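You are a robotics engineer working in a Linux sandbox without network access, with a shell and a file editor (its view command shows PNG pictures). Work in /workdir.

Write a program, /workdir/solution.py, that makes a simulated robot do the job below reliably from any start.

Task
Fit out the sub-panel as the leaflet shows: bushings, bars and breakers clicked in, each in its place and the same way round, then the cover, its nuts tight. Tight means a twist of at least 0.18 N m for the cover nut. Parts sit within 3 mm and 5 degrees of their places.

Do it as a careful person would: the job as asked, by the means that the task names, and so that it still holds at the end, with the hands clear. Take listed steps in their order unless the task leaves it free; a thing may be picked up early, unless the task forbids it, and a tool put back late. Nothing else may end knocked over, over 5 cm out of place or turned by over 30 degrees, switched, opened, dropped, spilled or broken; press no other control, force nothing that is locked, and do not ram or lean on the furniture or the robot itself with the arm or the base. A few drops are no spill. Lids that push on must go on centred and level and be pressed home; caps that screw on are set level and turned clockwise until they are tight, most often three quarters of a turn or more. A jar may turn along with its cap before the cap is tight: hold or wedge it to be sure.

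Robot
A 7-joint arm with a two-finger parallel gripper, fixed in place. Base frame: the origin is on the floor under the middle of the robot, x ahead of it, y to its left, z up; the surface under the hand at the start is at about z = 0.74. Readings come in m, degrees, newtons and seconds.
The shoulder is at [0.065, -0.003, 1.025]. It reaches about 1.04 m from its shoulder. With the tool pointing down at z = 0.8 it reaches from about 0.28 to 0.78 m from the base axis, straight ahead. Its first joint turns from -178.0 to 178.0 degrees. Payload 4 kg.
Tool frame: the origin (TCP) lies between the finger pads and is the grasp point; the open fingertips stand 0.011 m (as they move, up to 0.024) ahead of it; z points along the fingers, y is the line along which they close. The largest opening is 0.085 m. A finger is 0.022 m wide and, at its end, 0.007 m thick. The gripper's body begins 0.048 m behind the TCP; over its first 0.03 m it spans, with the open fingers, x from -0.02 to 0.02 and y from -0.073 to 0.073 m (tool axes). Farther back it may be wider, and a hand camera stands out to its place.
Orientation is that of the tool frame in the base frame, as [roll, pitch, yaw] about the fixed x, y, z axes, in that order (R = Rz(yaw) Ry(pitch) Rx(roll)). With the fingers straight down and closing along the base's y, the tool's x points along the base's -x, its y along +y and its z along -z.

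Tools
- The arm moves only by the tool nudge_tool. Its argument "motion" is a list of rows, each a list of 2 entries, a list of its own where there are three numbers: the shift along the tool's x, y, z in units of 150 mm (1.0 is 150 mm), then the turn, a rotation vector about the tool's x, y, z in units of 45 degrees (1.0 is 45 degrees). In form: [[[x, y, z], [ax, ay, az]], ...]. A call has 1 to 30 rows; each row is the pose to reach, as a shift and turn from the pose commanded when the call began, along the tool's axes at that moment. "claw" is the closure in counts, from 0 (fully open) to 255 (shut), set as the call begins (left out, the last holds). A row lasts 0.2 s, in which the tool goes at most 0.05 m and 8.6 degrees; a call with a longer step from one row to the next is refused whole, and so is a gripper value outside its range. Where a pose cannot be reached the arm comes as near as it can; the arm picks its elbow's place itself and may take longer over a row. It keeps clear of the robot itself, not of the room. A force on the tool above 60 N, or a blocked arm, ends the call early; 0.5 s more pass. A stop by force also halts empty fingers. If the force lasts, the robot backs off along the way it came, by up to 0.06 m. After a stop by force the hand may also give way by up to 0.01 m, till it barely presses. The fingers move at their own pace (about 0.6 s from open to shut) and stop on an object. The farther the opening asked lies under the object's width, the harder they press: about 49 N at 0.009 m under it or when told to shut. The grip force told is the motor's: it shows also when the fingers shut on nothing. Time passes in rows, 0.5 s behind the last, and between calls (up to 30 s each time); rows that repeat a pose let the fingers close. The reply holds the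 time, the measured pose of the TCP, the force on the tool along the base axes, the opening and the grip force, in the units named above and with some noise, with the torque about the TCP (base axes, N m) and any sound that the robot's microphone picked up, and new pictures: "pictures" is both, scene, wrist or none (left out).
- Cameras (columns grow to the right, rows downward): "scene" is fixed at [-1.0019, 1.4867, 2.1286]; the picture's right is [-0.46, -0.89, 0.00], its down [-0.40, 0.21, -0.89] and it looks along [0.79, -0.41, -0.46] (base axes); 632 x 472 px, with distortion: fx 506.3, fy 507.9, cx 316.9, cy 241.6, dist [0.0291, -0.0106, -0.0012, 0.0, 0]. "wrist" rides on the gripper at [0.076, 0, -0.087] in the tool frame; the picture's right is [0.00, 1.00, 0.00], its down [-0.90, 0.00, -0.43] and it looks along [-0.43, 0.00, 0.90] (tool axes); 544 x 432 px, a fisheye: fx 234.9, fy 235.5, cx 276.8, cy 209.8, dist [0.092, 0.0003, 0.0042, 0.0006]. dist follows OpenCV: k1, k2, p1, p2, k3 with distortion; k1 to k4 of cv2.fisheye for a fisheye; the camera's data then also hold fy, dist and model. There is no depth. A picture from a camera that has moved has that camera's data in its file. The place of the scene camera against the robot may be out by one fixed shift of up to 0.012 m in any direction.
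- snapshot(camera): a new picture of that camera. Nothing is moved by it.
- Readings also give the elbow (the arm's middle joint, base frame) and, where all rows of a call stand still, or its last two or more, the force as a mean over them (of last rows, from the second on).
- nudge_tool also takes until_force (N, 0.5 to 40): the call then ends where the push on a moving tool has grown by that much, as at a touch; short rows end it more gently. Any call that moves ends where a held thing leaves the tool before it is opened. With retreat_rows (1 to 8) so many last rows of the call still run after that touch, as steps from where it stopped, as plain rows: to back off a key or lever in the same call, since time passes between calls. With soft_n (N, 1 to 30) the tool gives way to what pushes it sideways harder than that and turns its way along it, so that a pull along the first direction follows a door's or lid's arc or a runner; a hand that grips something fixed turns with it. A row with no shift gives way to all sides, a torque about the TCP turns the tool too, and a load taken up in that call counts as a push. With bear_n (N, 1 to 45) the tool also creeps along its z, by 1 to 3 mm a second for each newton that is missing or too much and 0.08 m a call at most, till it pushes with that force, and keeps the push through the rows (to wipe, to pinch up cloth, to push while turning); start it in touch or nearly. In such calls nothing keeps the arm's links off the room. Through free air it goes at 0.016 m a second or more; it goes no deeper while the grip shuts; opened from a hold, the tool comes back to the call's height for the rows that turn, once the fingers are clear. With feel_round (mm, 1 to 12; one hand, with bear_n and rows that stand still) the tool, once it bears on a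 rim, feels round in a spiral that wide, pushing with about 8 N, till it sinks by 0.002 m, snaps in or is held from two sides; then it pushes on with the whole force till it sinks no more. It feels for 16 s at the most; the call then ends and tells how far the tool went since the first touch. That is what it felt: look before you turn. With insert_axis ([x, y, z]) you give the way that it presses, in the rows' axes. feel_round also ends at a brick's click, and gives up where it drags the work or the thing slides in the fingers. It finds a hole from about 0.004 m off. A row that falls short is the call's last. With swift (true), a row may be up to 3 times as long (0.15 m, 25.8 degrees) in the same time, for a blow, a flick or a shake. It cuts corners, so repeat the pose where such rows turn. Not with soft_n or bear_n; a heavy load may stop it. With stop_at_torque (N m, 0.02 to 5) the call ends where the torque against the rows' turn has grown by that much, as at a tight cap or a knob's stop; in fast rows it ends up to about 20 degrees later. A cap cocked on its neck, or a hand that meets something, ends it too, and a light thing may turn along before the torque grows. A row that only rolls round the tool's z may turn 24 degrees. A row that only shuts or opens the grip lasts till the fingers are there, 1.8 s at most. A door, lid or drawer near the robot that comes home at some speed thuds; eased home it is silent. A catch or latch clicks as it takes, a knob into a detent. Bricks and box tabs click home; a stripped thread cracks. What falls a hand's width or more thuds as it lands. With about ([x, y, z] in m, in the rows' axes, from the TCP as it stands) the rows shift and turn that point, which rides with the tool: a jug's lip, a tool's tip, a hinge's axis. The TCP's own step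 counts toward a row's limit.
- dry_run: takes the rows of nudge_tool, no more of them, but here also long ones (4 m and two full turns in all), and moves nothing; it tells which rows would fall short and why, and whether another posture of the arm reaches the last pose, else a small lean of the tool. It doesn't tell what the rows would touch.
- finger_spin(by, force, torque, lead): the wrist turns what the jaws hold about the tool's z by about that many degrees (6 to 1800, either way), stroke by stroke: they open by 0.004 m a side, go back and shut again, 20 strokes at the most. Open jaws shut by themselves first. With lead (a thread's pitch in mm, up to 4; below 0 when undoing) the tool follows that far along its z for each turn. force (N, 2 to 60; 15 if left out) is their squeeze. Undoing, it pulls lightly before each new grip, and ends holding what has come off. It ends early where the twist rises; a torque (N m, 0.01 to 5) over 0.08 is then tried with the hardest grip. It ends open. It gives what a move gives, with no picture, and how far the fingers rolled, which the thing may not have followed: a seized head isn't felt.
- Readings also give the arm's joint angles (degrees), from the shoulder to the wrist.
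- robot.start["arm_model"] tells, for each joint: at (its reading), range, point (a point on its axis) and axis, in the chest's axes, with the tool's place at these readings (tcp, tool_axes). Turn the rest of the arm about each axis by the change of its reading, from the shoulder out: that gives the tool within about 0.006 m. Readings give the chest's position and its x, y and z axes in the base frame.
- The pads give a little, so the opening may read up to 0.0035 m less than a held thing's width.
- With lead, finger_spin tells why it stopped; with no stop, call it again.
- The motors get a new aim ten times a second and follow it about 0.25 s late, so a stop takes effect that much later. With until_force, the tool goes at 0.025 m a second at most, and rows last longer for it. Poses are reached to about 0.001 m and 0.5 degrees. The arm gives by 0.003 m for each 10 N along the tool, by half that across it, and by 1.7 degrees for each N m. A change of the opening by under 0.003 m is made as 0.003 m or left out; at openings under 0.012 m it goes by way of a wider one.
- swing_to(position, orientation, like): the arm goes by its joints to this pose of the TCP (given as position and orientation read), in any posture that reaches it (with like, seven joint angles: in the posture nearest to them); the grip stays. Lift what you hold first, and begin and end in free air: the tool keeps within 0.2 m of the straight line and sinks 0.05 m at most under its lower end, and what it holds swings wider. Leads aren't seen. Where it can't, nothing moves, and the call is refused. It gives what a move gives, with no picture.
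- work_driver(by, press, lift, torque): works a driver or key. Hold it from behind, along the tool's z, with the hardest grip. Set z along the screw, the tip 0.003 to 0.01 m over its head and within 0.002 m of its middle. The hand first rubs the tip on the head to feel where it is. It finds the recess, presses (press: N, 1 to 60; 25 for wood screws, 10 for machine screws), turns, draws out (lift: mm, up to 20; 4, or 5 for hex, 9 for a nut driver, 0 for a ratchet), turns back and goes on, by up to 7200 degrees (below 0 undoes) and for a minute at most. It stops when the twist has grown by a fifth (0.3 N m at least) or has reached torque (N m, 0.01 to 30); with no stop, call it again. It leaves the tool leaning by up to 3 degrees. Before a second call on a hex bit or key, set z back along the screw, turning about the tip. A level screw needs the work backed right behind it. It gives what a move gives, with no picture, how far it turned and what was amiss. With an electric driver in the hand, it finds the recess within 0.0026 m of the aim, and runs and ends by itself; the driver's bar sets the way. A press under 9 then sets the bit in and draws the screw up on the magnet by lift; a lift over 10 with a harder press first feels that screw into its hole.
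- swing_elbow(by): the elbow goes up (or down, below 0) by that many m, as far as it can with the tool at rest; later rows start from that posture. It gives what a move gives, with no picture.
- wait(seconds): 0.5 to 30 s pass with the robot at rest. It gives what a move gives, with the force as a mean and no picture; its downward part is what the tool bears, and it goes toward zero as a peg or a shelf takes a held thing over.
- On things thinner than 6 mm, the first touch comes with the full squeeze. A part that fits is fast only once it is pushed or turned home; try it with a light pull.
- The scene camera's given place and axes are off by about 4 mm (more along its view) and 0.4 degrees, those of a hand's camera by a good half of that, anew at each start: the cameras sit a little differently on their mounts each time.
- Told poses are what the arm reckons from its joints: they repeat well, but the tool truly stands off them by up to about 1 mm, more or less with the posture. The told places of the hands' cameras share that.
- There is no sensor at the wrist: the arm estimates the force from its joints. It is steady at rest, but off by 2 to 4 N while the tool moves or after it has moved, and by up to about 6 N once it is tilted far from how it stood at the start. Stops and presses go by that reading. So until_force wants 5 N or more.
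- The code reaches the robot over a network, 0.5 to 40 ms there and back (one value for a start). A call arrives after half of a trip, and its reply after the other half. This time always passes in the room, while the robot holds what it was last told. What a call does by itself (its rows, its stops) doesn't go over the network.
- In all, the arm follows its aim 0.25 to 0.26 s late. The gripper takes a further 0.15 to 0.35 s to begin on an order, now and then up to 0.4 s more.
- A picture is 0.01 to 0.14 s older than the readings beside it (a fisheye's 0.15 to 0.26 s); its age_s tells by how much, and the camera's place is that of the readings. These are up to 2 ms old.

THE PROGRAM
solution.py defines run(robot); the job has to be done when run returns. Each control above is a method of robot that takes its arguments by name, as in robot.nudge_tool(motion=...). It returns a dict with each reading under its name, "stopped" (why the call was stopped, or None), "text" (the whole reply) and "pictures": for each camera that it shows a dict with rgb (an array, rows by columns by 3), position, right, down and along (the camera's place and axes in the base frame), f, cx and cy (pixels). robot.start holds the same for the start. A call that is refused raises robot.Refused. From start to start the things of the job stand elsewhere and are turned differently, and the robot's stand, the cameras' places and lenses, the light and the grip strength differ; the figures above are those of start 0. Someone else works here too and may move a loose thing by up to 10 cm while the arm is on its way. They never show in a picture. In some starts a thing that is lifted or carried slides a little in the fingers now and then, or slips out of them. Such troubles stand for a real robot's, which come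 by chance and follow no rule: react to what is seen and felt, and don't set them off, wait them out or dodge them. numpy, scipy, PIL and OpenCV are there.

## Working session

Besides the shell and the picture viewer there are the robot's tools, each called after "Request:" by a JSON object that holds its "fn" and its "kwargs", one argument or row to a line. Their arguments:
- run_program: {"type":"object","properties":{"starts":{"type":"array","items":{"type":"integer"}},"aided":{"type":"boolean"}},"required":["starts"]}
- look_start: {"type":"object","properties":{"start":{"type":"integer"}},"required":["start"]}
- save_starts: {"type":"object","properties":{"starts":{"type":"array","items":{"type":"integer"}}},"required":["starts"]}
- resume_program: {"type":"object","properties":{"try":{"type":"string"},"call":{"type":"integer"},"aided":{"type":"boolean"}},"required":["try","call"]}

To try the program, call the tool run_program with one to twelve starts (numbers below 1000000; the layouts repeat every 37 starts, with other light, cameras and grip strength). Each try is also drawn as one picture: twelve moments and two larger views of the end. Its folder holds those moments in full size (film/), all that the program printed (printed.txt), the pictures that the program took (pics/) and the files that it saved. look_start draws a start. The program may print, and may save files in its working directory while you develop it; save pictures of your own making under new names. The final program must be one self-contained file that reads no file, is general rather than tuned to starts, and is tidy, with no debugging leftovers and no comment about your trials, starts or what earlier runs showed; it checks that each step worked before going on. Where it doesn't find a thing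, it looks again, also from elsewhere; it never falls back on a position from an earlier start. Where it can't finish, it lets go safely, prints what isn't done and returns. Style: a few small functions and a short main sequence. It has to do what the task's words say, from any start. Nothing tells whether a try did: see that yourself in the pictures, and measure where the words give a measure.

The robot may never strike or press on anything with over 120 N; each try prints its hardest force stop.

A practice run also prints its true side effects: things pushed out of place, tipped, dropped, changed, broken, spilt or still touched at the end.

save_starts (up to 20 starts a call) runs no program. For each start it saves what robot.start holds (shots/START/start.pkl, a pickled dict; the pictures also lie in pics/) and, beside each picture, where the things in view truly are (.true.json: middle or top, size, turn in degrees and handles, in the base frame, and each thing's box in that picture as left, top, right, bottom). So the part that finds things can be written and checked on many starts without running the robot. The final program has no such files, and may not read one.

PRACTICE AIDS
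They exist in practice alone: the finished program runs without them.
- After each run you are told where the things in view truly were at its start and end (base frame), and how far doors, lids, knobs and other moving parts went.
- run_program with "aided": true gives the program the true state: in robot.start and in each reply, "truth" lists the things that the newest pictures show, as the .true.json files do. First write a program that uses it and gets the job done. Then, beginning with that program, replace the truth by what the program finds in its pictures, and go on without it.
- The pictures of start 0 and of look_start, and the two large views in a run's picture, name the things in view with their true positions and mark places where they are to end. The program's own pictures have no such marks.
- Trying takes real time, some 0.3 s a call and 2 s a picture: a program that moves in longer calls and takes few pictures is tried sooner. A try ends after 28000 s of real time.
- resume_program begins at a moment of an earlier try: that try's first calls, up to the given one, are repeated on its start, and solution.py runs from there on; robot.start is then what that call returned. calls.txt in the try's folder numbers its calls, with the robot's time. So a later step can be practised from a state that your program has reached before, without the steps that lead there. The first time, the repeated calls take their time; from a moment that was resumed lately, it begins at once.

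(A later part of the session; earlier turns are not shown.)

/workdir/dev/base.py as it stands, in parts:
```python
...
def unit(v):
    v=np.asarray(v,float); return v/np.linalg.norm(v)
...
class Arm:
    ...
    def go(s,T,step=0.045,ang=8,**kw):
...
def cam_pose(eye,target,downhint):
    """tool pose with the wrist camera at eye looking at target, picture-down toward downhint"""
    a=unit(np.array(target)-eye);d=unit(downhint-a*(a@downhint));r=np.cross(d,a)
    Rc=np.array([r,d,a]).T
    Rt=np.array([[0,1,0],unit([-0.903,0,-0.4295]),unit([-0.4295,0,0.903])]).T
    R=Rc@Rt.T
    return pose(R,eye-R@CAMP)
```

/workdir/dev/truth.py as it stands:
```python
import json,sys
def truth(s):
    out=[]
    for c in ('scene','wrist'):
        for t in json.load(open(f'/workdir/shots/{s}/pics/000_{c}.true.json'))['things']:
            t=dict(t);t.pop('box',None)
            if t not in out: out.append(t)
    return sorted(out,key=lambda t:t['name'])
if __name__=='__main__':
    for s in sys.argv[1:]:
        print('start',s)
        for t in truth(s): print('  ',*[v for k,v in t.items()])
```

```bash
cd /workdir; ls -R runs/004_start1; cat runs/004_start1/calls.txt; cut -c1-400 runs/004_start1/printed.txt | head -60; cat > dev/mont.py <<'E'
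import sys,cv2,numpy as np
# mont.py out cols scale files...
out,cols,sc=sys.argv[1],int(sys.argv[2]),float(sys.argv[3])
I=[cv2.imread(f) for f in sys.argv[4:]]
h,w=I[0].shape[:2]
I=[cv2.resize(i,(int(w*sc),int(h*sc)),interpolation=cv2.INTER_CUBIC if sc>1 else cv2.INTER_AREA) for i in I]
for i,f in zip(I,sys.argv[4:]): cv2.putText(i,f.split('/')[-1][:-4],(2,14),0,0.5,(0,255,255),1)
while len(I)%cols: I.append(I[0]*0)
cv2.imwrite(out,np.vstack([np.hstack(I[k:k+cols]) for k in range(0,len(I),cols)]))
E
python3 dev/mont.py tmp/a.png 3 1 runs/004_start1/pics/*wrist.png
```

```text
runs/004_start1:
calls.txt
film
film.png
pics
printed.txt
solution.py

runs/004_start1/film:
00_0s.png
01_0s.png
02_7s.png
03_7s.png
04_7s.png
05_7s.png
06_12s.png
07_12s.png
08_12s.png
09_12s.png
10_16s.png
11_16s.png

runs/004_start1/pics:
000_scene.json
000_scene.png
000_wrist.json
000_wrist.png
001_wrist.json
001_wrist.png
002_wrist.json
002_wrist.png
003_wrist.json
003_wrist.png
004_wrist.json
004_wrist.png
006_wrist.json
006_wrist.png
007_wrist.json
007_wrist.png
008_wrist.json
008_wrist.png
010_wrist.json
010_wrist.png
1 1.9 s nudge_tool
2 3.5 s nudge_tool
3 4.8 s nudge_tool
4 7.0 s nudge_tool
5 8.5 s nudge_tool
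6 11.0 s nudge_tool
7 12.4 s nudge_tool
8 15.6 s nudge_tool
9 15.6 s dry_run
[{'name': 'sub-panel can', 'centre': [0.608, 0.07, 0.781], 'size': [0.25, 0.22, 0.083], 'yaw': -80.0, 'tilt': 0, 'foot_top_z': [0.74, 0.823]}, {'name': 'panel cover', 'centre': [0.557, 0.466, 0.769], 'size': [0.25, 0.22, 0.022], 'yaw': 32.0, 'tilt': 0, 'foot_top_z': [0.758, 0.78]}, {'name': 'double breaker', 'centre': [0.508, -0.203, 0.787], 'size': [0.05, 0.075, 0.08], 'yaw': -90.0, 'tilt': 0, 'f
t: 1.9
position: [0.6081, 0.0848, 1.1109]
orientation: [176.9, 28.7, 179.7]
force: [0.7, 1.0, 1.0]
mean force: [1.54, 1.0, 0.25]
torque: [-0.18, 0.17, -0.2]
width: 0.085
grasp_force: 0.1
joint angles: [136.7, -39.3, 85.4, 88.2, 59.4, 73.3, 129.2]
elbow: [0.258, -0.1709, 1.354]
joints allow a turn about the tool's z of: [340.0, -50.0]
chest position: [0.0, 0.0, 1.0245]
chest axes: [[1.0, 0.0, 0.0], [0.0, 1.0, 0.0], [0.0, 0.0, 1.0]]
t: 3.5
position: [0.7062, 0.0963, 1.074]
orientation: [176.3, 25.8, 179.9]
force: [0.8, 0.9, -0.1]
mean force: [1.48, 0.58, 0.23]
torque: [-0.11, 0.07, -0.12]
width: 0.085
grasp_force: 0.0
joint angles: [152.2, -49.7, 96.4, 69.7, 64.7, 76.8, 137.5]
elbow: [0.3461, -0.1371, 1.302]
joints allow a turn about the tool's z of: [340.0, -40.0]
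chest position: [0.0, 0.0, 1.0245]
chest axes: [[1.0, 0.0, 0.0], [0.0, 1.0, 0.0], [0.0, 0.0, 1.0]]
t: 4.8
position: [0.7692, 0.1039, 1.0429]
orientation: [177.0, 30.3, 179.7]
force: [1.0, 0.7, -0.9]
mean force: [1.68, 1.02, -0.8]
torque: [-0.09, 0.14, -0.18]
width: 0.085
grasp_force: 0.0
joint angles: [157.5, -54.9, 100.9, 64.8, 71.8, 71.2, 137.7]
elbow: [0.38, -0.1179, 1.272]
joints allow a turn about the tool's z of: [330.0, -40.0]
chest position: [0.0, 0.0, 1.0245]
chest axes: [[1.0, 0.0, 0.0], [0.0, 1.0, 0.0], [0.0, 0.0, 1.0]]
t: 7.0
position: [0.6011, 0.0702, 0.9968]
orientation: [179.7, -14.9, -179.9]
force: [-0.8, -0.3, 1.4]
mean force: [-0.91, -0.22, 1.29]
torque: [0.03, -0.27, -0.21]
width: 0.085
grasp_force: 0.1
joint angles: [164.1, -61.1, 103.7, 46.5, 51.7, 113.1, 147.9]
elbow: [0.4152, -0.088, 1.233]
joints allow a turn about the tool's z of: [340.0, -30.0]
chest position: [0.0, 0.0, 1.0245]
chest axes: [[1.0, 0.0, 0.0], [0.0, 1.0, 0.0], [0.0, 0.0, 1.0]]
t: 8.5
position: [0.5973, 0.0705, 0.9063]
orientation: [-180.0, -5.6, 179.9]
force: [-0.3, 0.1, 0.6]
mean force: [0.06, -0.25, -0.01]
torque: [0.05, -0.16, 0.0]
width: 0.085
```

View /workdir/tmp/a.png

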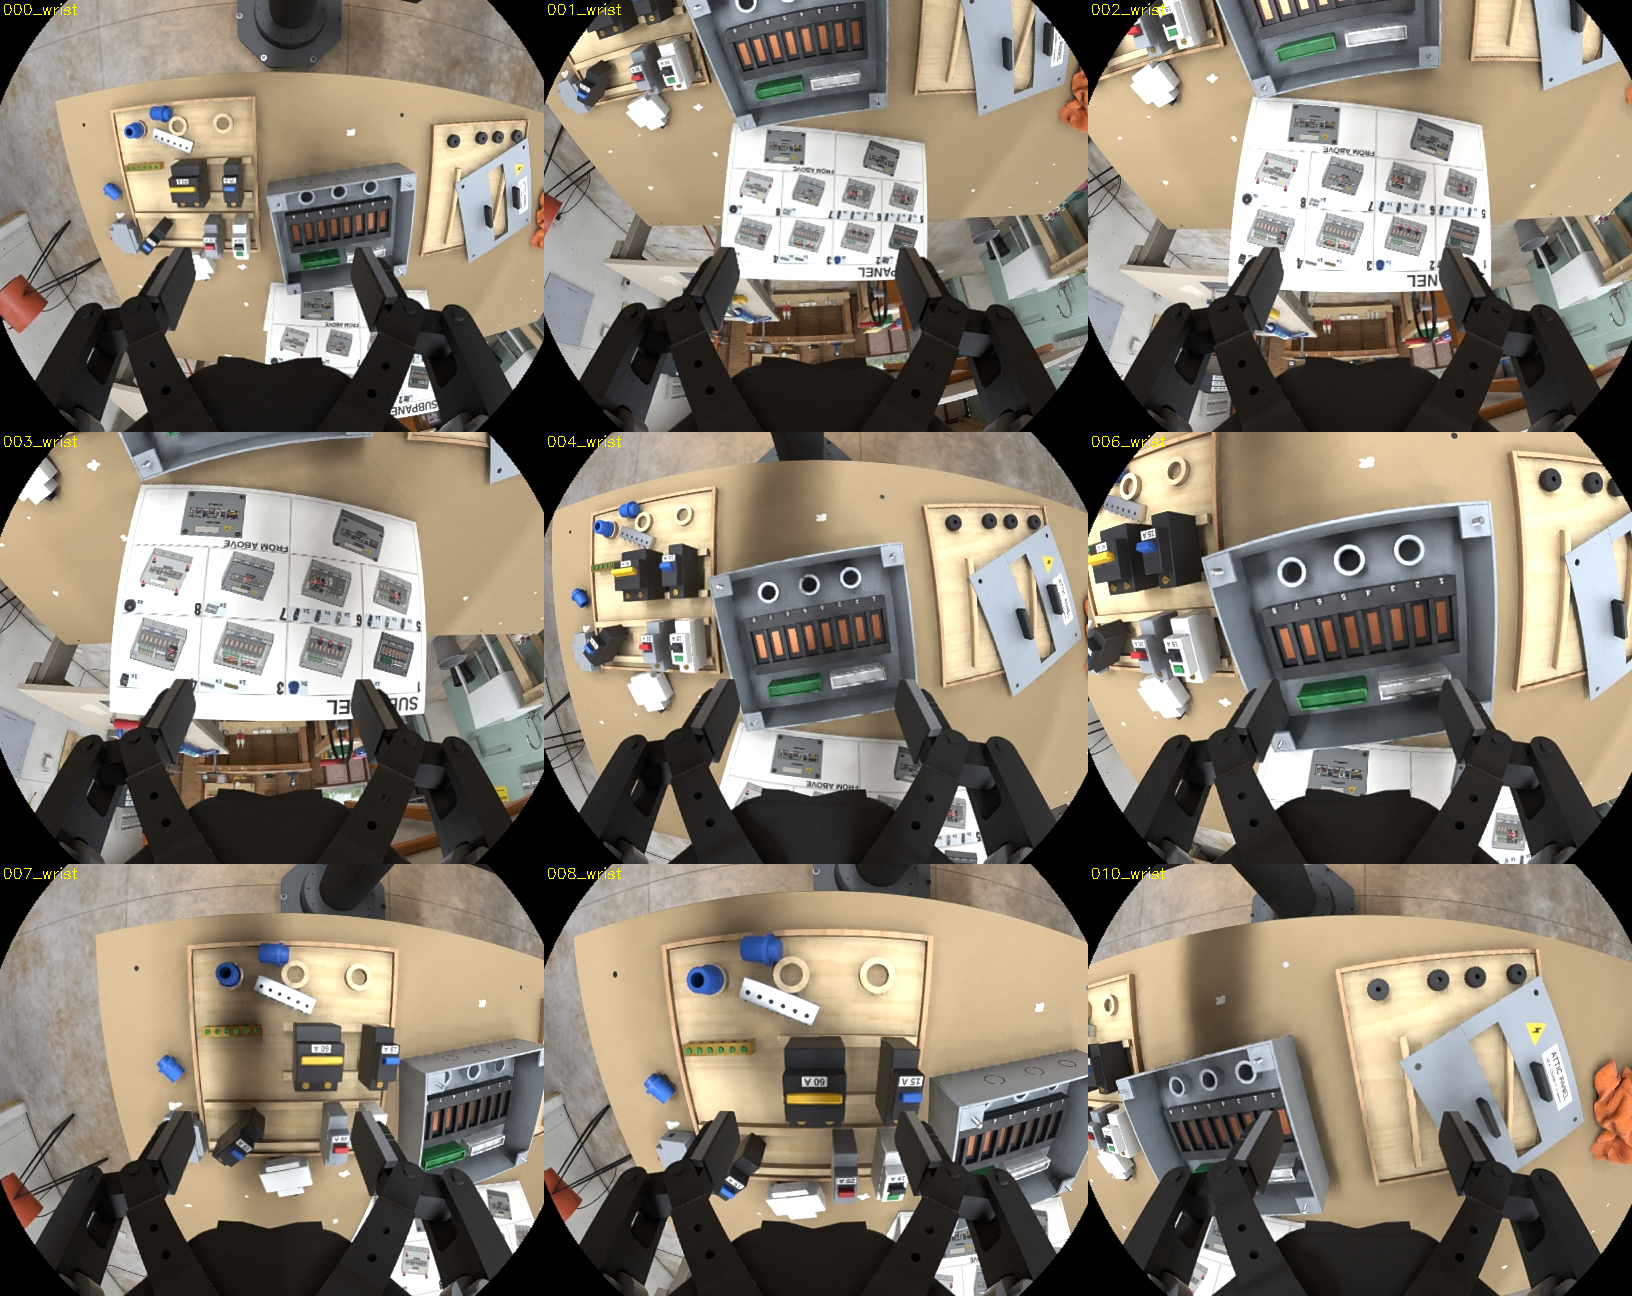

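```bash
cd /workdir; cat > dev/cam.py <<'E'
import numpy as np, cv2, json
class View:
    def __init__(s,d):
        s.rgb=d['rgb'];s.p=np.array(d['position'],float)
        R=np.array([d['right'],d['down'],d['along']],float).T
        u,_,v=np.linalg.svd(R);s.R=u@v
        s.f=np.array([d['f'],d.get('fy',d['f'])]);s.c=np.array([d['cx'],d['cy']]);s.k=np.array(d.get('dist',[0]*5),float);s.fish=d.get('model')=='fisheye'
    def project(s,P):
        Q=(np.asarray(P,float)-s.p)@s.R
        if s.fish:
            r=np.hypot(Q[...,0],Q[...,1])+1e-12;t=np.arctan2(r,Q[...,2]);t2=t*t;k=s.k
            td=t*(1+t2*(k[0]+t2*(k[1]+t2*(k[2]+t2*k[3]))))
            return Q[...,:2]*(td/r)[...,None]*s.f+s.c
        x=Q[...,0]/Q[...,2];y=Q[...,1]/Q[...,2];r2=x*x+y*y;k=s.k
        g=1+r2*(k[0]+r2*(k[1]+r2*k[4]))
        return np.stack([x*g+2*k[2]*x*y+k[3]*(r2+2*x*x),y*g+k[2]*(r2+2*y*y)+2*k[3]*x*y],-1)*s.f+s.c
    def rays(s,uv):
        m=(np.asarray(uv,float)-s.c)/s.f;k=s.k
        if s.fish:
            td=np.linalg.norm(m,axis=-1)+1e-12;t=td.copy()
            for _ in range(12):
                t2=t*t;t=t-(t*(1+t2*(k[0]+t2*(k[1]+t2*(k[2]+t2*k[3]))))-td)/(1+t2*(3*k[0]+t2*(5*k[1]+t2*(7*k[2]+9*t2*k[3]))))
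            Q=np.concatenate([m*(np.sin(t)/td)[...,None],np.cos(t)[...,None]],-1)
        else:
            K=np.array([[s.f[0],0,s.c[0]],[0,s.f[1],s.c[1]],[0,0,1]])
            m=cv2.undistortPoints(np.asarray(uv,float).reshape(-1,1,2),K,k).reshape(m.shape)
            Q=np.concatenate([m,np.ones(m.shape[:-1]+(1,))],-1);Q/=np.linalg.norm(Q,axis=-1,keepdims=True)
        return Q@s.R.T
    def on_z(s,uv,z):
        d=s.rays(uv);return s.p+d*((z-s.p[2])/d[...,2])[...,None]
    def warp(s,o,ex,ey,w,h,interp=cv2.INTER_CUBIC):
        g=np.mgrid[:h,:w];P=o+g[1][...,None]*ex+g[0][...,None]*ey
        uv=s.project(P).astype(np.float32)
        return cv2.remap(s.rgb,uv[...,0],uv[...,1],interp)
def load(path):
    path=path[:-4] if path.endswith('.png') else path
    d=json.load(open(path+'.json'));d['rgb']=cv2.imread(path+'.png')[:,:,::-1].copy();return View(d)
def tri(obs):
    A=np.zeros((3,3));b=np.zeros(3)
    for v,uv in obs:
        d=v.rays(np.array(uv,float));M=np.eye(3)-np.outer(d,d);A+=M;b+=M@v.p
    P=np.linalg.solve(A,b);return P,[np.round(v.project(P)-uv,1) for v,uv in obs]
def save(n,rgb): cv2.imwrite(n,np.ascontiguousarray(rgb[:,:,::-1]))
E
cd dev; python3 -c "
from cam import *
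P='../runs/004_start1/pics/'
a,b,c=[load(P+f'00{i}_wrist') for i in (1,2,3)]
print(tri([(a,(733-544,122)),(b,(1254-1088,97)),(c,(141,484-432))]))
print(tri([(a,(925-544,142)),(b,(1483-1088,125)),(c,(416,522-432))]))
print(tri([(b,(1493-1088,288)),(c,(425,719-432))]))
print(tri([(b,(1228-1088,289)),(c,(110,714-432))]))
"
```

```text
(array([ 0.76017289, -0.07152962,  0.73896332]), [array([0.3, 0.4]), array([-1. , -0.7]), array([0.9, 0.3])])
(array([0.82050099, 0.35497002, 0.73304631]), [array([0.7, 0.4]), array([-0.9, -0.5]), array([0., 0.])])
(array([0.95441921, 0.3194233 , 1.0136744 ]), [array([-1.1,  1.4]), array([ 1.3, -1.7])])
(array([ 0.91775758, -0.09626458,  1.00450612]), [array([-0.1, -0.4]), array([0.2, 0.5])])
```

```bash
cd /workdir; cat > dev/ex2.py <<'E'
def run(robot):
    a=Arm(robot)
    X=np.array([1.,0,0]);Z=np.array([0,0,1.])
    BL=np.array([0.8205,0.355,0.737]);BR=np.array([0.760,-0.0715,0.738]);TL=np.array([0.9544,0.3194,1.0137]);TR=np.array([0.9178,-0.096,1.0045])
    ex=unit(BR-BL+TR-TL);up=unit(TL-BL+TR-BR);up=unit(up-ex*(up@ex));n=np.cross(ex,up);C=(BL+BR+TL+TR)/4
    print(ex,up,n,C)
    a.go(cam_pose(np.array((0.50,0.08,1.15)),(0.85,0.10,0.90),X+Z*.5))
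    robot.swing_to(position=list(a.cmd[:3,3]),orientation=a.last['orientation'],like=[0,20,0,80,0,50,180-30])
    for v in (0.085,0.0,-0.07):
        for u in ((-0.15,-0.05,0.05,0.15) if v!=0 else (0.15,0.05,-0.05,-0.15)):
            tg=C+ex*u+up*v
            eye=tg+n*0.145+up*(0.0 if v>-0.05 else 0.04)
            r=a.go(cam_pose(eye,tg+up*0.02,up),pictures='wrist')
            print(r['position'],r['joint angles'])
E
cat dev/base.py dev/ex2.py > solution.py
```

```text
(no output)
```

Request:
{"fn": "run_program", "kwargs": {
  "starts": [1]
}}

```text
start 1: the program ran to its end; ended at 28 s after 14 calls; force stops 0; side effects: none; picture: runs/005_start1/film.png
truly, at the start (base frame, m): sub-panel can middle [0.608, 0.07, 0.781], turned -80.0 degrees; panel cover middle [0.557, 0.466, 0.769], turned 32.0 degrees; double breaker middle [0.508, -0.203, 0.787], turned -90.0 degrees; lighting breaker middle [0.617, -0.299, 0.787], turned -137.0 degrees; cover nut middle [0.395, 0.458, 0.753], turned -80.0 degrees; arc fault breaker middle [0.615, -0.121, 0.787], turned -90.0 degrees; outlet breaker middle [0.634, -0.395, 0.756], turned -90.0 degrees; lighting breaker middle [0.508, -0.127, 0.787], turned -90.0 degrees; cable bushing middle [0.412, -0.305, 0.764], turned -90.0 degrees; outlet breaker middle [0.615, -0.173, 0.787], turned -90.0 degrees; arc fault breaker middle [0.71, -0.232, 0.756], turned 0.0 degrees; ground bar middle [0.48, -0.303, 0.756], turned -90.0 degrees; neutral bar middle [0.436, -0.238, 0.752], turned 67.0 degrees; cable bushing middle [0.529, -0.394, 0.753], turned 129.0 degrees; cable bushing middle [0.388, -0.251, 0.759], turned -8.0 degrees; cover nut middle [0.413, 0.352, 0.753], turned -135.0 degrees
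truly, at the end (base frame, m): sub-panel can middle [0.608, 0.07, 0.781], turned -80.0 degrees; panel cover middle [0.557, 0.466, 0.769], turned 32.0 degrees; double breaker middle [0.508, -0.203, 0.787], turned -90.0 degrees; lighting breaker middle [0.617, -0.299, 0.787], turned -137.0 degrees; cover nut middle [0.395, 0.458, 0.753], turned -80.0 degrees; arc fault breaker middle [0.615, -0.121, 0.787], turned -90.0 degrees; outlet breaker middle [0.634, -0.395, 0.756], turned -90.0 degrees; lighting breaker middle [0.508, -0.127, 0.787], turned -90.0 degrees; cable bushing middle [0.412, -0.305, 0.764], turned -90.0 degrees; outlet breaker middle [0.615, -0.173, 0.787], turned -90.0 degrees; arc fault breaker middle [0.71, -0.232, 0.756], turned 0.0 degrees; ground bar middle [0.48, -0.303, 0.756], turned -90.0 degrees; neutral bar middle [0.436, -0.238, 0.752], turned 67.0 degrees; cable bushing middle [0.529, -0.394, 0.753], turned 129.0 degrees; cable bushing middle [0.388, -0.251, 0.759], turned -8.0 degrees; cover nut middle [0.413, 0.352, 0.753], turned -135.0 degrees
[-0.11456948 -0.99336812 -0.00967528] [ 0.4750339  -0.06333628  0.8776852 ] [-0.87247729  0.09595985  0.47913994] [0.863175 0.126725 0.8733  ]
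short t: 11.4
position: [0.9085, 0.2692, 1.0056]
orientation: [179.8, 43.2, 172.9]
force: [1.4, 1.6, 0.0]
mean force: [0.96, 0.88, 0.16]
torque: [-0.17, 0.24, -0.31]
width: 0.085
grasp_force: 0.0
joint angles: [24.4, 69.6, -2.8, 9.6, 26.2, 64.2, 144.9]
elbow: [0.421, 0.1578, 1.1722]
joints allow a turn about the tool's z of: [320.0, -30.0]
chest position: [0.0, 0.0, 1.0245]
chest axes: [[1.0, 0.0, 0.0], [0.0, 1.0, 0.0], [0.0, 0.0, 1.0]]
[0.9085, 0.2692, 1.0056] [24.4, 69.6, -2.8, 9.6, 26.2, 64.2, 144.9]
[0.8966, 0.1719, 1.0066] [15.8, 54.3, -3.9, 43.1, 27.1, 44.1, 143.3]
[0.886, 0.0726, 1.0052] [5.5, 48.8, -7.4, 55.1, 26.5, 35.8, 149.1]
[0.8744, -0.0262, 1.0042] [-6.0, 46.3, -11.8, 60.9, 22.9, 31.0, 159.3]
[0.834, -0.0204, 0.9297] [-2.5, 45.0, -4.5, 77.7, 26.7, 15.1, 150.7]
[0.8457, 0.0786, 0.9311] [11.8, 47.1, 4.0, 72.7, 24.8, 19.5, 142.7]
[0.8568, 0.1777, 0.9325] [21.9, 51.7, 7.1, 62.7, 25.6, 27.7, 135.1]
[0.8675, 0.2774, 0.9339] [29.7, 59.3, 9.3, 46.0, 23.0, 39.4, 132.5]
[0.8468, 0.28, 0.8764] [24.4, 69.0, -0.4, 25.8, 15.8, 61.4, 144.2]
[0.8356, 0.1805, 0.8749] [16.8, 58.9, -0.3, 48.6, 14.3, 47.3, 148.9]
[0.8247, 0.0817, 0.874] [7.0, 53.9, -3.7, 59.9, 14.7, 39.8, 155.7]
[0.8132, -0.0176, 0.8729] [-4.9, 51.8, -9.3, 65.4, 16.0, 36.0, 163.4]
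```

```bash
cd /workdir/dev; cat > t1.py <<'E'
from cam import *
import glob
fs=sorted(glob.glob('../runs/005_start1/pics/*wrist.png'))[1:]
ex=np.array([-0.11456948,-0.99336812,-0.00967528]);up=np.array([ 0.4750339,-0.06333628,0.8776852 ]);C=np.array([0.863175,0.126725,0.8733  ])
s=0.00028;W,H=1600,1160
o=C-ex*s*W/2+up*s*H/2
best=np.zeros((H,W));out=np.zeros((H,W,3),np.uint8)
g=np.mgrid[:H,:W];P=o+g[1][...,None]*ex*s-g[0][...,None]*up*s
for f in fs:
    v=load(f);uv=v.project(P);im=v.warp(o,ex*s,-up*s,W,H)
    sc=1/(np.linalg.norm(P-v.p,axis=-1))*((uv[...,1]<240)&(uv[...,1]>3))
    m=sc>best;out[m]=im[m];best[m]=sc[m]
save('../tmp/a.png',out)
E
python3 t1.py
```

```text
(no output)
```

View /workdir/tmp/a.png

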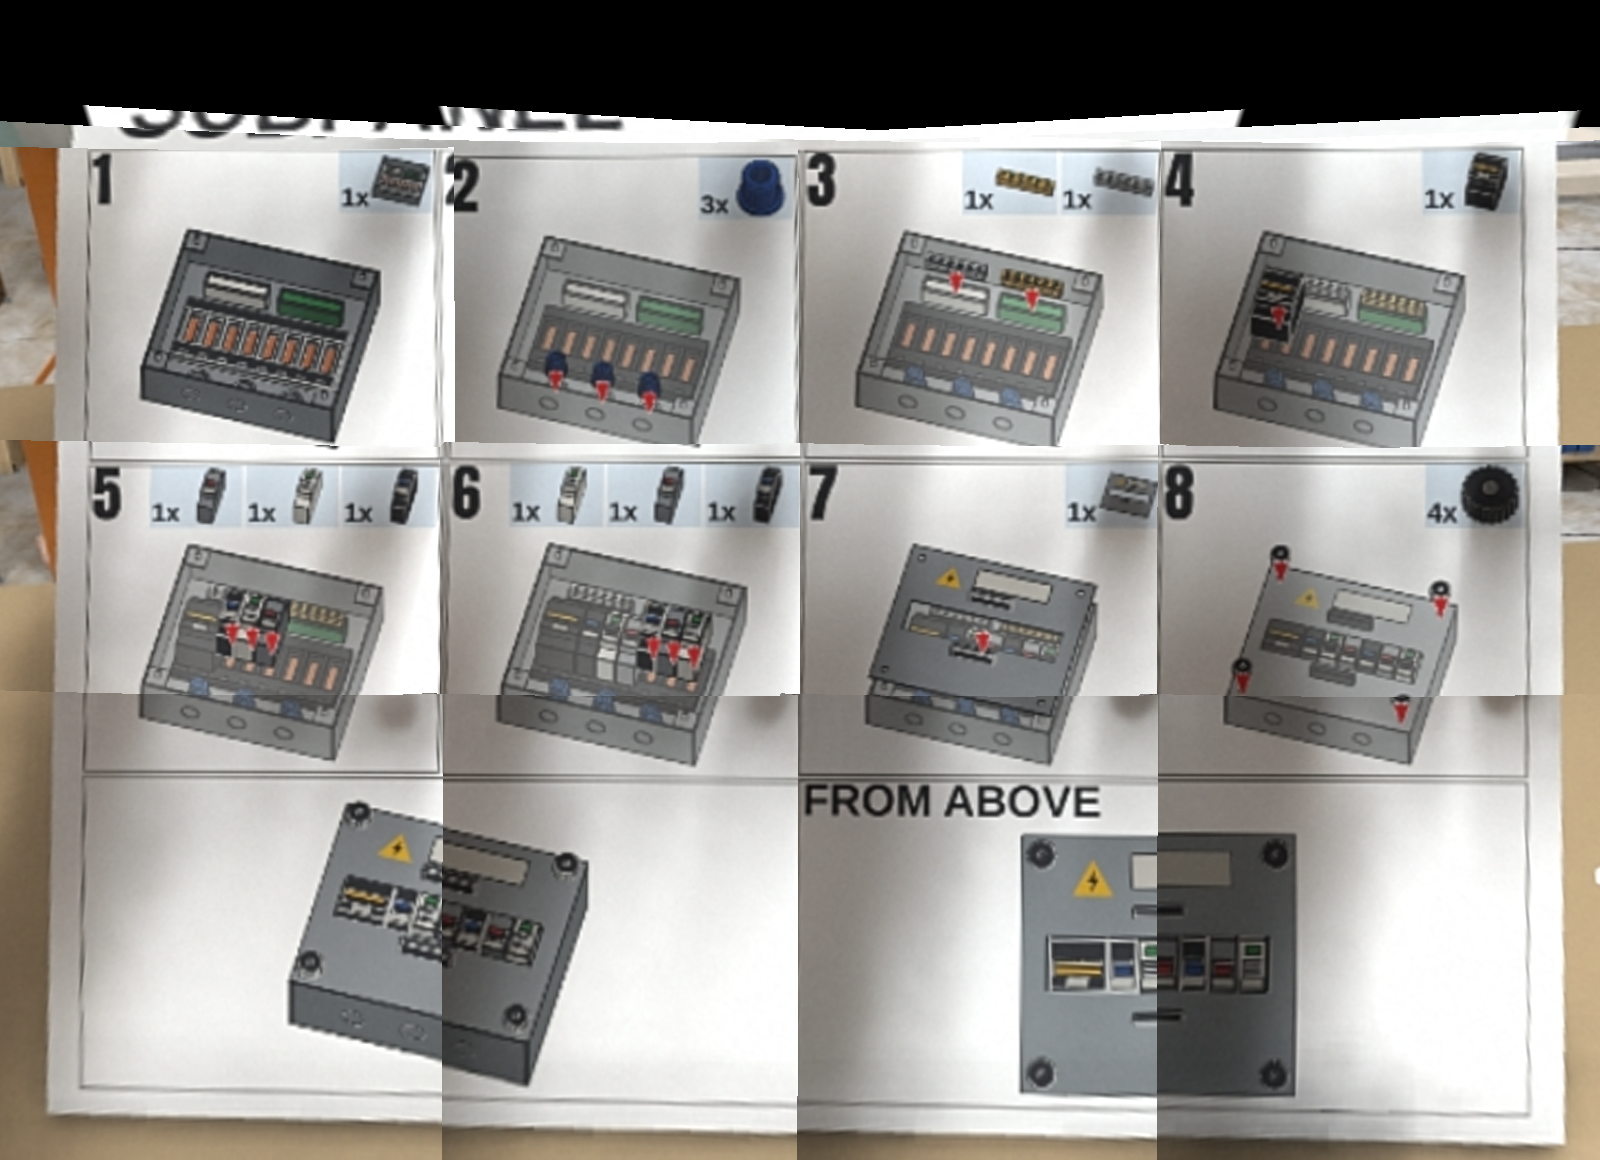

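```bash
cd /workdir/dev; cat > t2.py <<'E'
from cam import *
from truth import truth
ims=[]
for s in range(25):
    T=truth(s);can=[t for t in T if t['name']=='sub-panel can'][0]
    v=load(f'../shots/{s}/pics/000_scene')
    y=np.radians(can['yaw']);ex=np.array([np.cos(y),np.sin(y),0]);ey=np.array([-np.sin(y),np.cos(y),0])
    C=np.array(can['centre'])+ey*0.26+[0,0,0.09]
    uv=v.project(C);d=np.linalg.norm(C-v.p)
    print(s,can['centre'],can['yaw'],round(d,2),len(T),[ (t['centre'],t['yaw'],t['tilt']) for t in T if t['name']=='panel cover'])
    if d<1.3:
        up=ey*.48+np.array([0,0,.877]);sc=0.0012
        ims.append(v.warp(C-ex*sc*220+up*sc*170,ex*sc,-up*sc,440,340));cv2.putText(ims[-1],str(s),(5,20),0,.7,(255,0,0),2)
while len(ims)%4: ims.append(ims[0]*0)
save('../tmp/a.png',np.vstack([np.hstack(ims[k:k+4]) for k in range(0,len(ims),4)]))
E
python3 t2.py
```

```text
0 [0.47, 0.509, 0.781] -40.0 2.21 16 [([0.158, 0.751, 0.766], -13.0, 5)]
1 [0.608, 0.07, 0.781] -80.0 0.86 16 [([0.557, 0.466, 0.769], 32.0, 0)]
2 [0.488, 0.521, 0.781] -47.0 0.86 16 [([0.195, 0.745, 0.767], 30.0, 2)]
3 [0.52, 0.471, 0.781] -38.0 2.1 16 [([0.225, 0.709, 0.767], -146.0, 2)]
4 [0.516, 0.48, 0.781] -49.0 2.5 16 [([0.252, 0.723, 0.769], -17.0, 0)]
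5 [0.451, 0.463, 0.781] -43.0 0.63 16 [([0.201, 0.697, 0.769], 156.0, 0)]
6 [0.679, 0.117, 0.781] -90.0 0.99 16 [([0.707, 0.444, 0.769], -14.0, 0)]
7 [0.59, 0.121, 0.781] -93.0 0.97 16 [([0.579, 0.493, 0.769], 114.0, 0)]
8 [0.574, 0.119, 0.781] -99.0 1.1 16 [([0.56, 0.521, 0.766], -153.0, 6)]
9 [0.451, 0.47, 0.781] 44.0 0.58 16 [([0.23, 0.678, 0.769], -20.0, 0)]
10 [0.438, 0.467, 0.781] -52.0 0.63 16 [([0.196, 0.644, 0.769], -48.0, 0)]
11 [0.628, 0.033, 0.781] 93.0 0.77 16 [([0.637, 0.353, 0.767], 92.0, 5)]
12 [0.613, 0.152, 0.781] -89.0 2.57 16 [([0.589, 0.504, 0.766], 4.0, 2)]
13 [0.61, 0.02, 0.781] -90.0 0.9 16 [([0.595, 0.33, 0.769], 30.0, 0)]
14 [0.711, 0.173, 0.781] -88.0 0.99 16 [([0.713, 0.522, 0.769], -74.0, 0)]
15 [0.602, 0.159, 0.781] -89.0 0.8 16 [([0.608, 0.444, 0.769], 14.0, 0)]
16 [0.614, 0.126, 0.781] -93.0 1.15 16 [([0.598, 0.441, 0.769], -14.0, 0)]
17 [0.61, 0.12, 0.781] -90.0 0.96 16 [([0.599, 0.502, 0.768], -106.0, 6)]
18 [0.633, 0.113, 0.781] 9.0 1.1 16 [([0.645, 0.39, 0.769], -5.0, 0)]
19 [0.713, 0.064, 0.781] -84.0 1.09 16 [([0.671, 0.378, 0.769], 93.0, 0)]
20 [0.542, 0.119, 0.781] 15.0 1.79 16 [([0.519, 0.455, 0.769], 156.0, 0)]
21 [0.532, 0.127, 0.781] 81.0 0.78 16 [([0.549, 0.501, 0.767], 160.0, 4)]
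22 [0.569, 0.12, 0.781] -93.0 0.81 16 [([0.607, 0.415, 0.769], -164.0, 0)]
23 [0.472, 0.487, 0.781] -42.0 0.64 16 [([0.128, 0.807, 0.763], -141.0, 6)]
24 [0.615, 0.02, 0.781] -82.0 1.11 16 [([0.568, 0.439, 0.766], 99.0, 6)]
```

View /workdir/tmp/a.png

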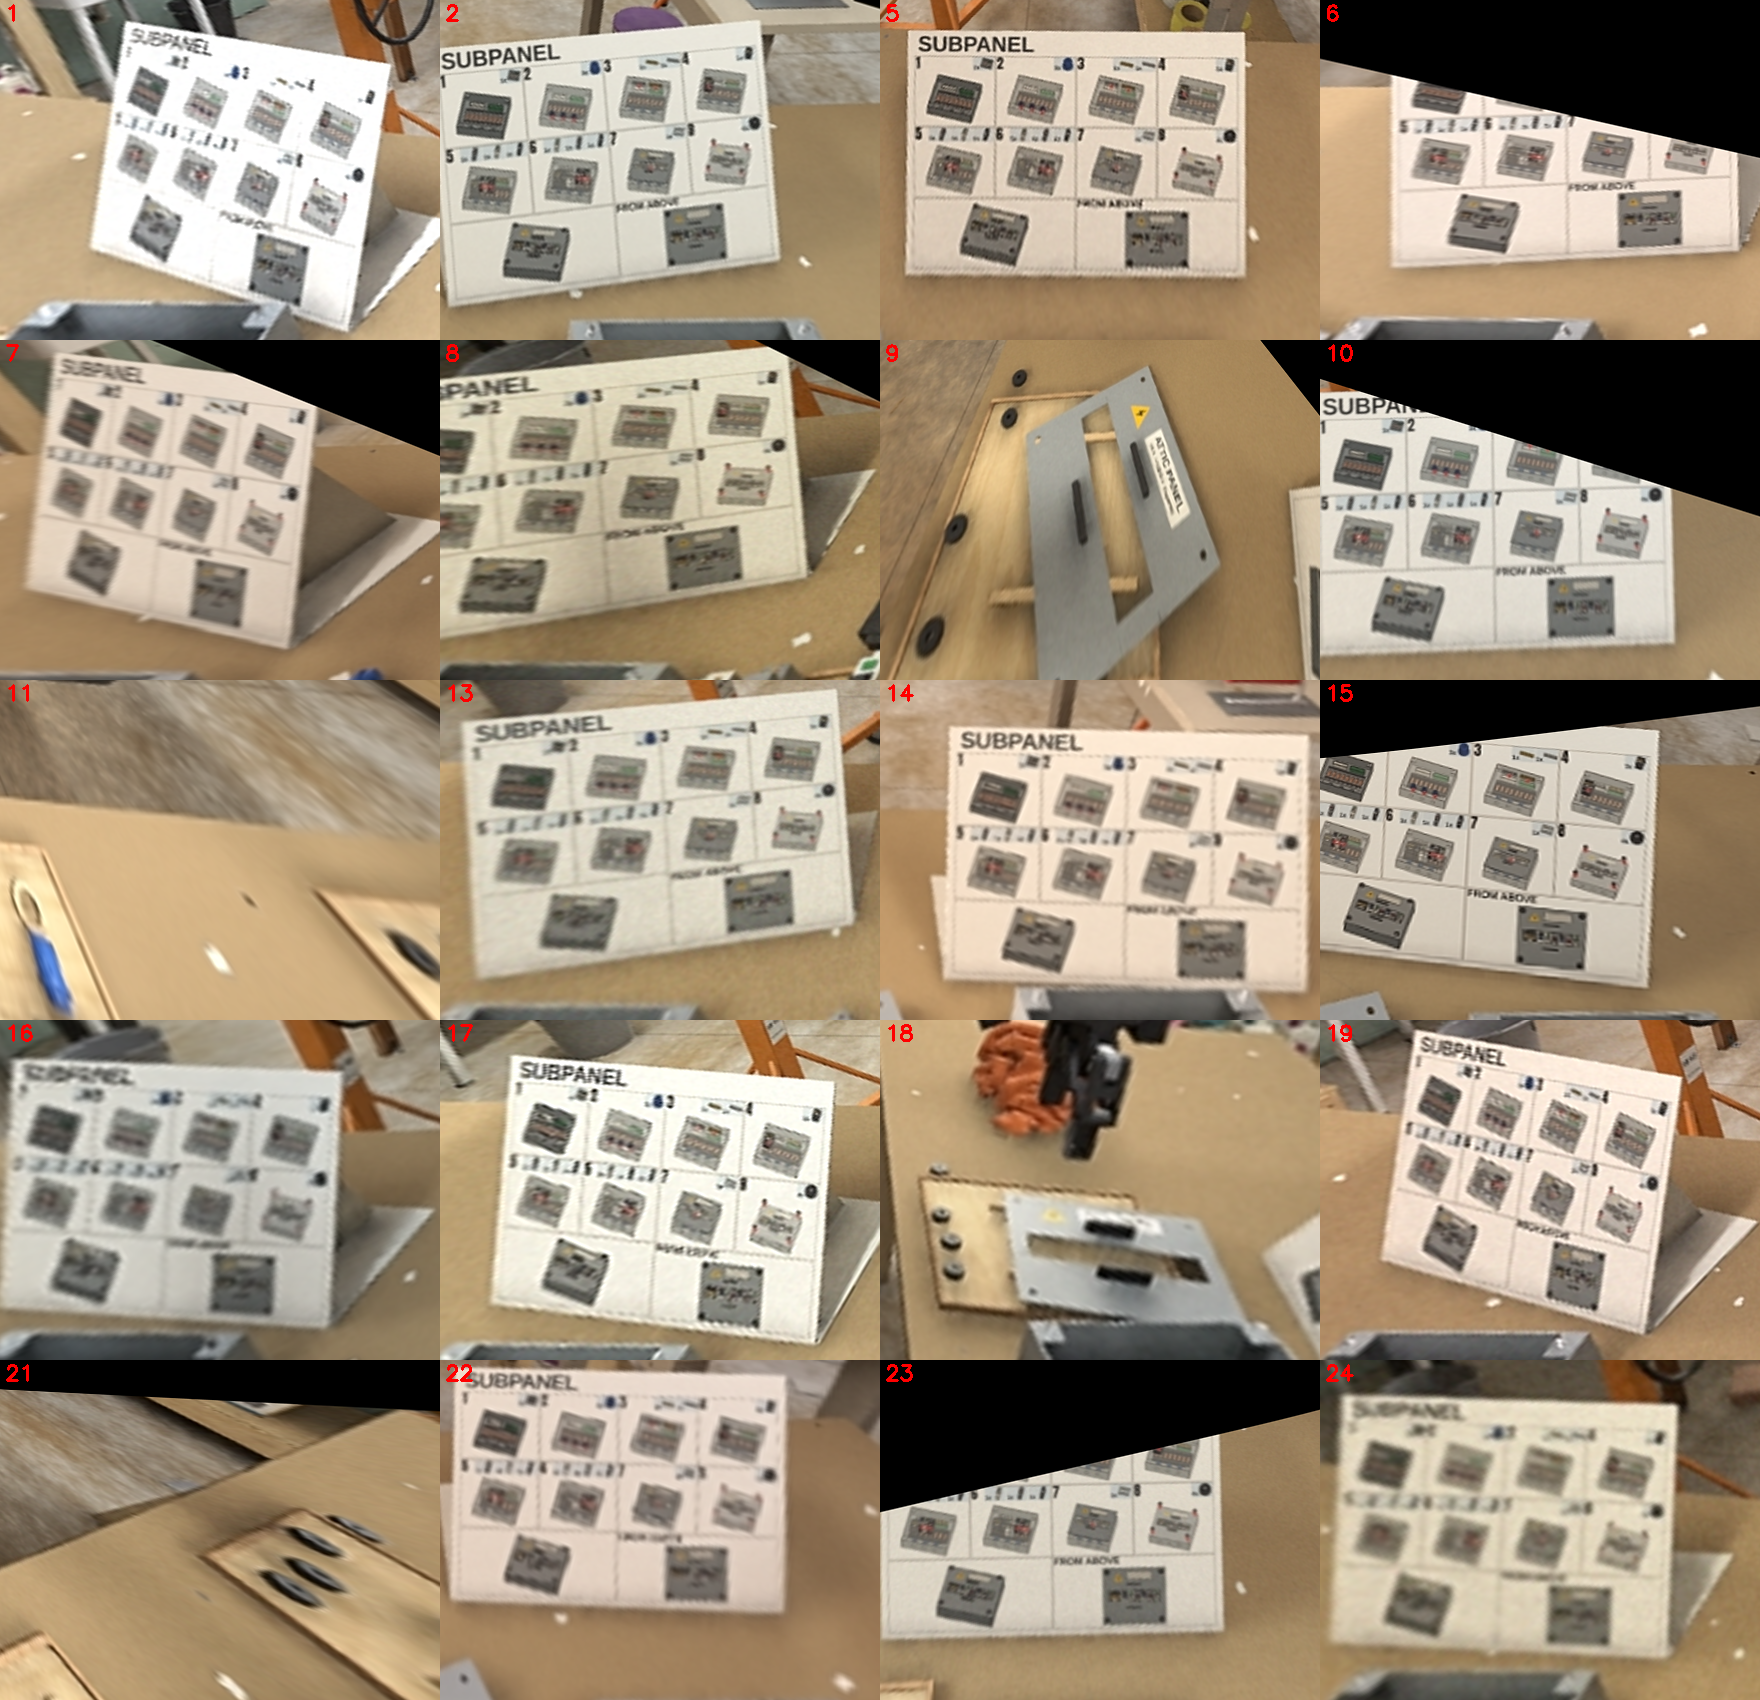

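```bash
cd /workdir/dev; cat > t3.py <<'E'
from truth import truth
import collections,numpy as np
D=collections.defaultdict(list)
for s in range(25):
    for t in truth(s): D[t['name']].append((s,t))
for n,L in D.items():
    print(n,len(L),'max r',max(round(float(np.hypot(*t['centre'][:2])),3) for s,t in L),'min r',min(round(float(np.hypot(*t['centre'][:2])),3) for s,t in L))
    c=collections.defaultdict(list)
    for s,t in L: c[(t['tilt'],t['centre'][2])].append(s)
    print('   ',' '.join(f'{k}:{v if len(v)<4 else len(v)}' for k,v in sorted(c.items())))
E
python3 t3.py; cd ..; python3 dev/mont.py tmp/a.png 3 1 shots/{9,11,18,20,21,23}/pics/000_scene.png
```

```text
arc fault breaker 50 max r 0.918 min r 0.562
    (0, 0.786):[6, 24] (0, 0.787):38 (2, 0.786):[17] (90, 0.752):6 (90, 0.758):[22] (97, 0.756):[1] (98, 0.756):[22]
cable bushing 74 max r 0.843 min r 0.393
    (0, 0.764):29 (69, 0.756):[0] (86, 0.761):[16, 24] (90, 0.76):[7, 14] (91, 0.76):[6] (97, 0.753):6 (97, 0.759):27 (97, 0.76):[15, 18] (99, 0.76):[5] (100, 0.76):[9, 10] (112, 0.757):[18]
cover nut 52 max r 0.785 min r 0.482
    (0, 0.747):7 (0, 0.753):39 (6, 0.754):[15, 22, 23] (7, 0.754):[24] (27, 0.75):[17] (30, 0.75):[3]
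double breaker 25 max r 0.785 min r 0.474
    (0, 0.787):23 (90, 0.765):[11, 12]
lighting breaker 50 max r 0.89 min r 0.456
    (0, 0.786):[4] (0, 0.787):34 (2, 0.786):[4] (83, 0.756):[3] (90, 0.752):11 (90, 0.758):[24] (96, 0.756):[17]
neutral bar 25 max r 0.799 min r 0.493
    (0, 0.756):12 (90, 0.746):4 (90, 0.752):9
outlet breaker 50 max r 0.934 min r 0.515
    (0, 0.78):[3, 5, 15] (0, 0.787):24 (82, 0.756):[16, 17, 20] (83, 0.756):[11, 12, 21] (90, 0.752):12 (98, 0.756):5
panel cover 25 max r 0.884 min r 0.673
    (0, 0.769):15 (2, 0.766):[12] (2, 0.767):[2, 3] (4, 0.767):[21] (5, 0.766):[0] (5, 0.767):[11] (6, 0.763):[23] (6, 0.766):[8, 24] (6, 0.768):[17]
sub-panel can 25 max r 0.732 min r 0.547
    (0, 0.781):25
ground bar 24 max r 0.759 min r 0.488
    (0, 0.756):16 (90, 0.746):[16] (90, 0.752):7
```

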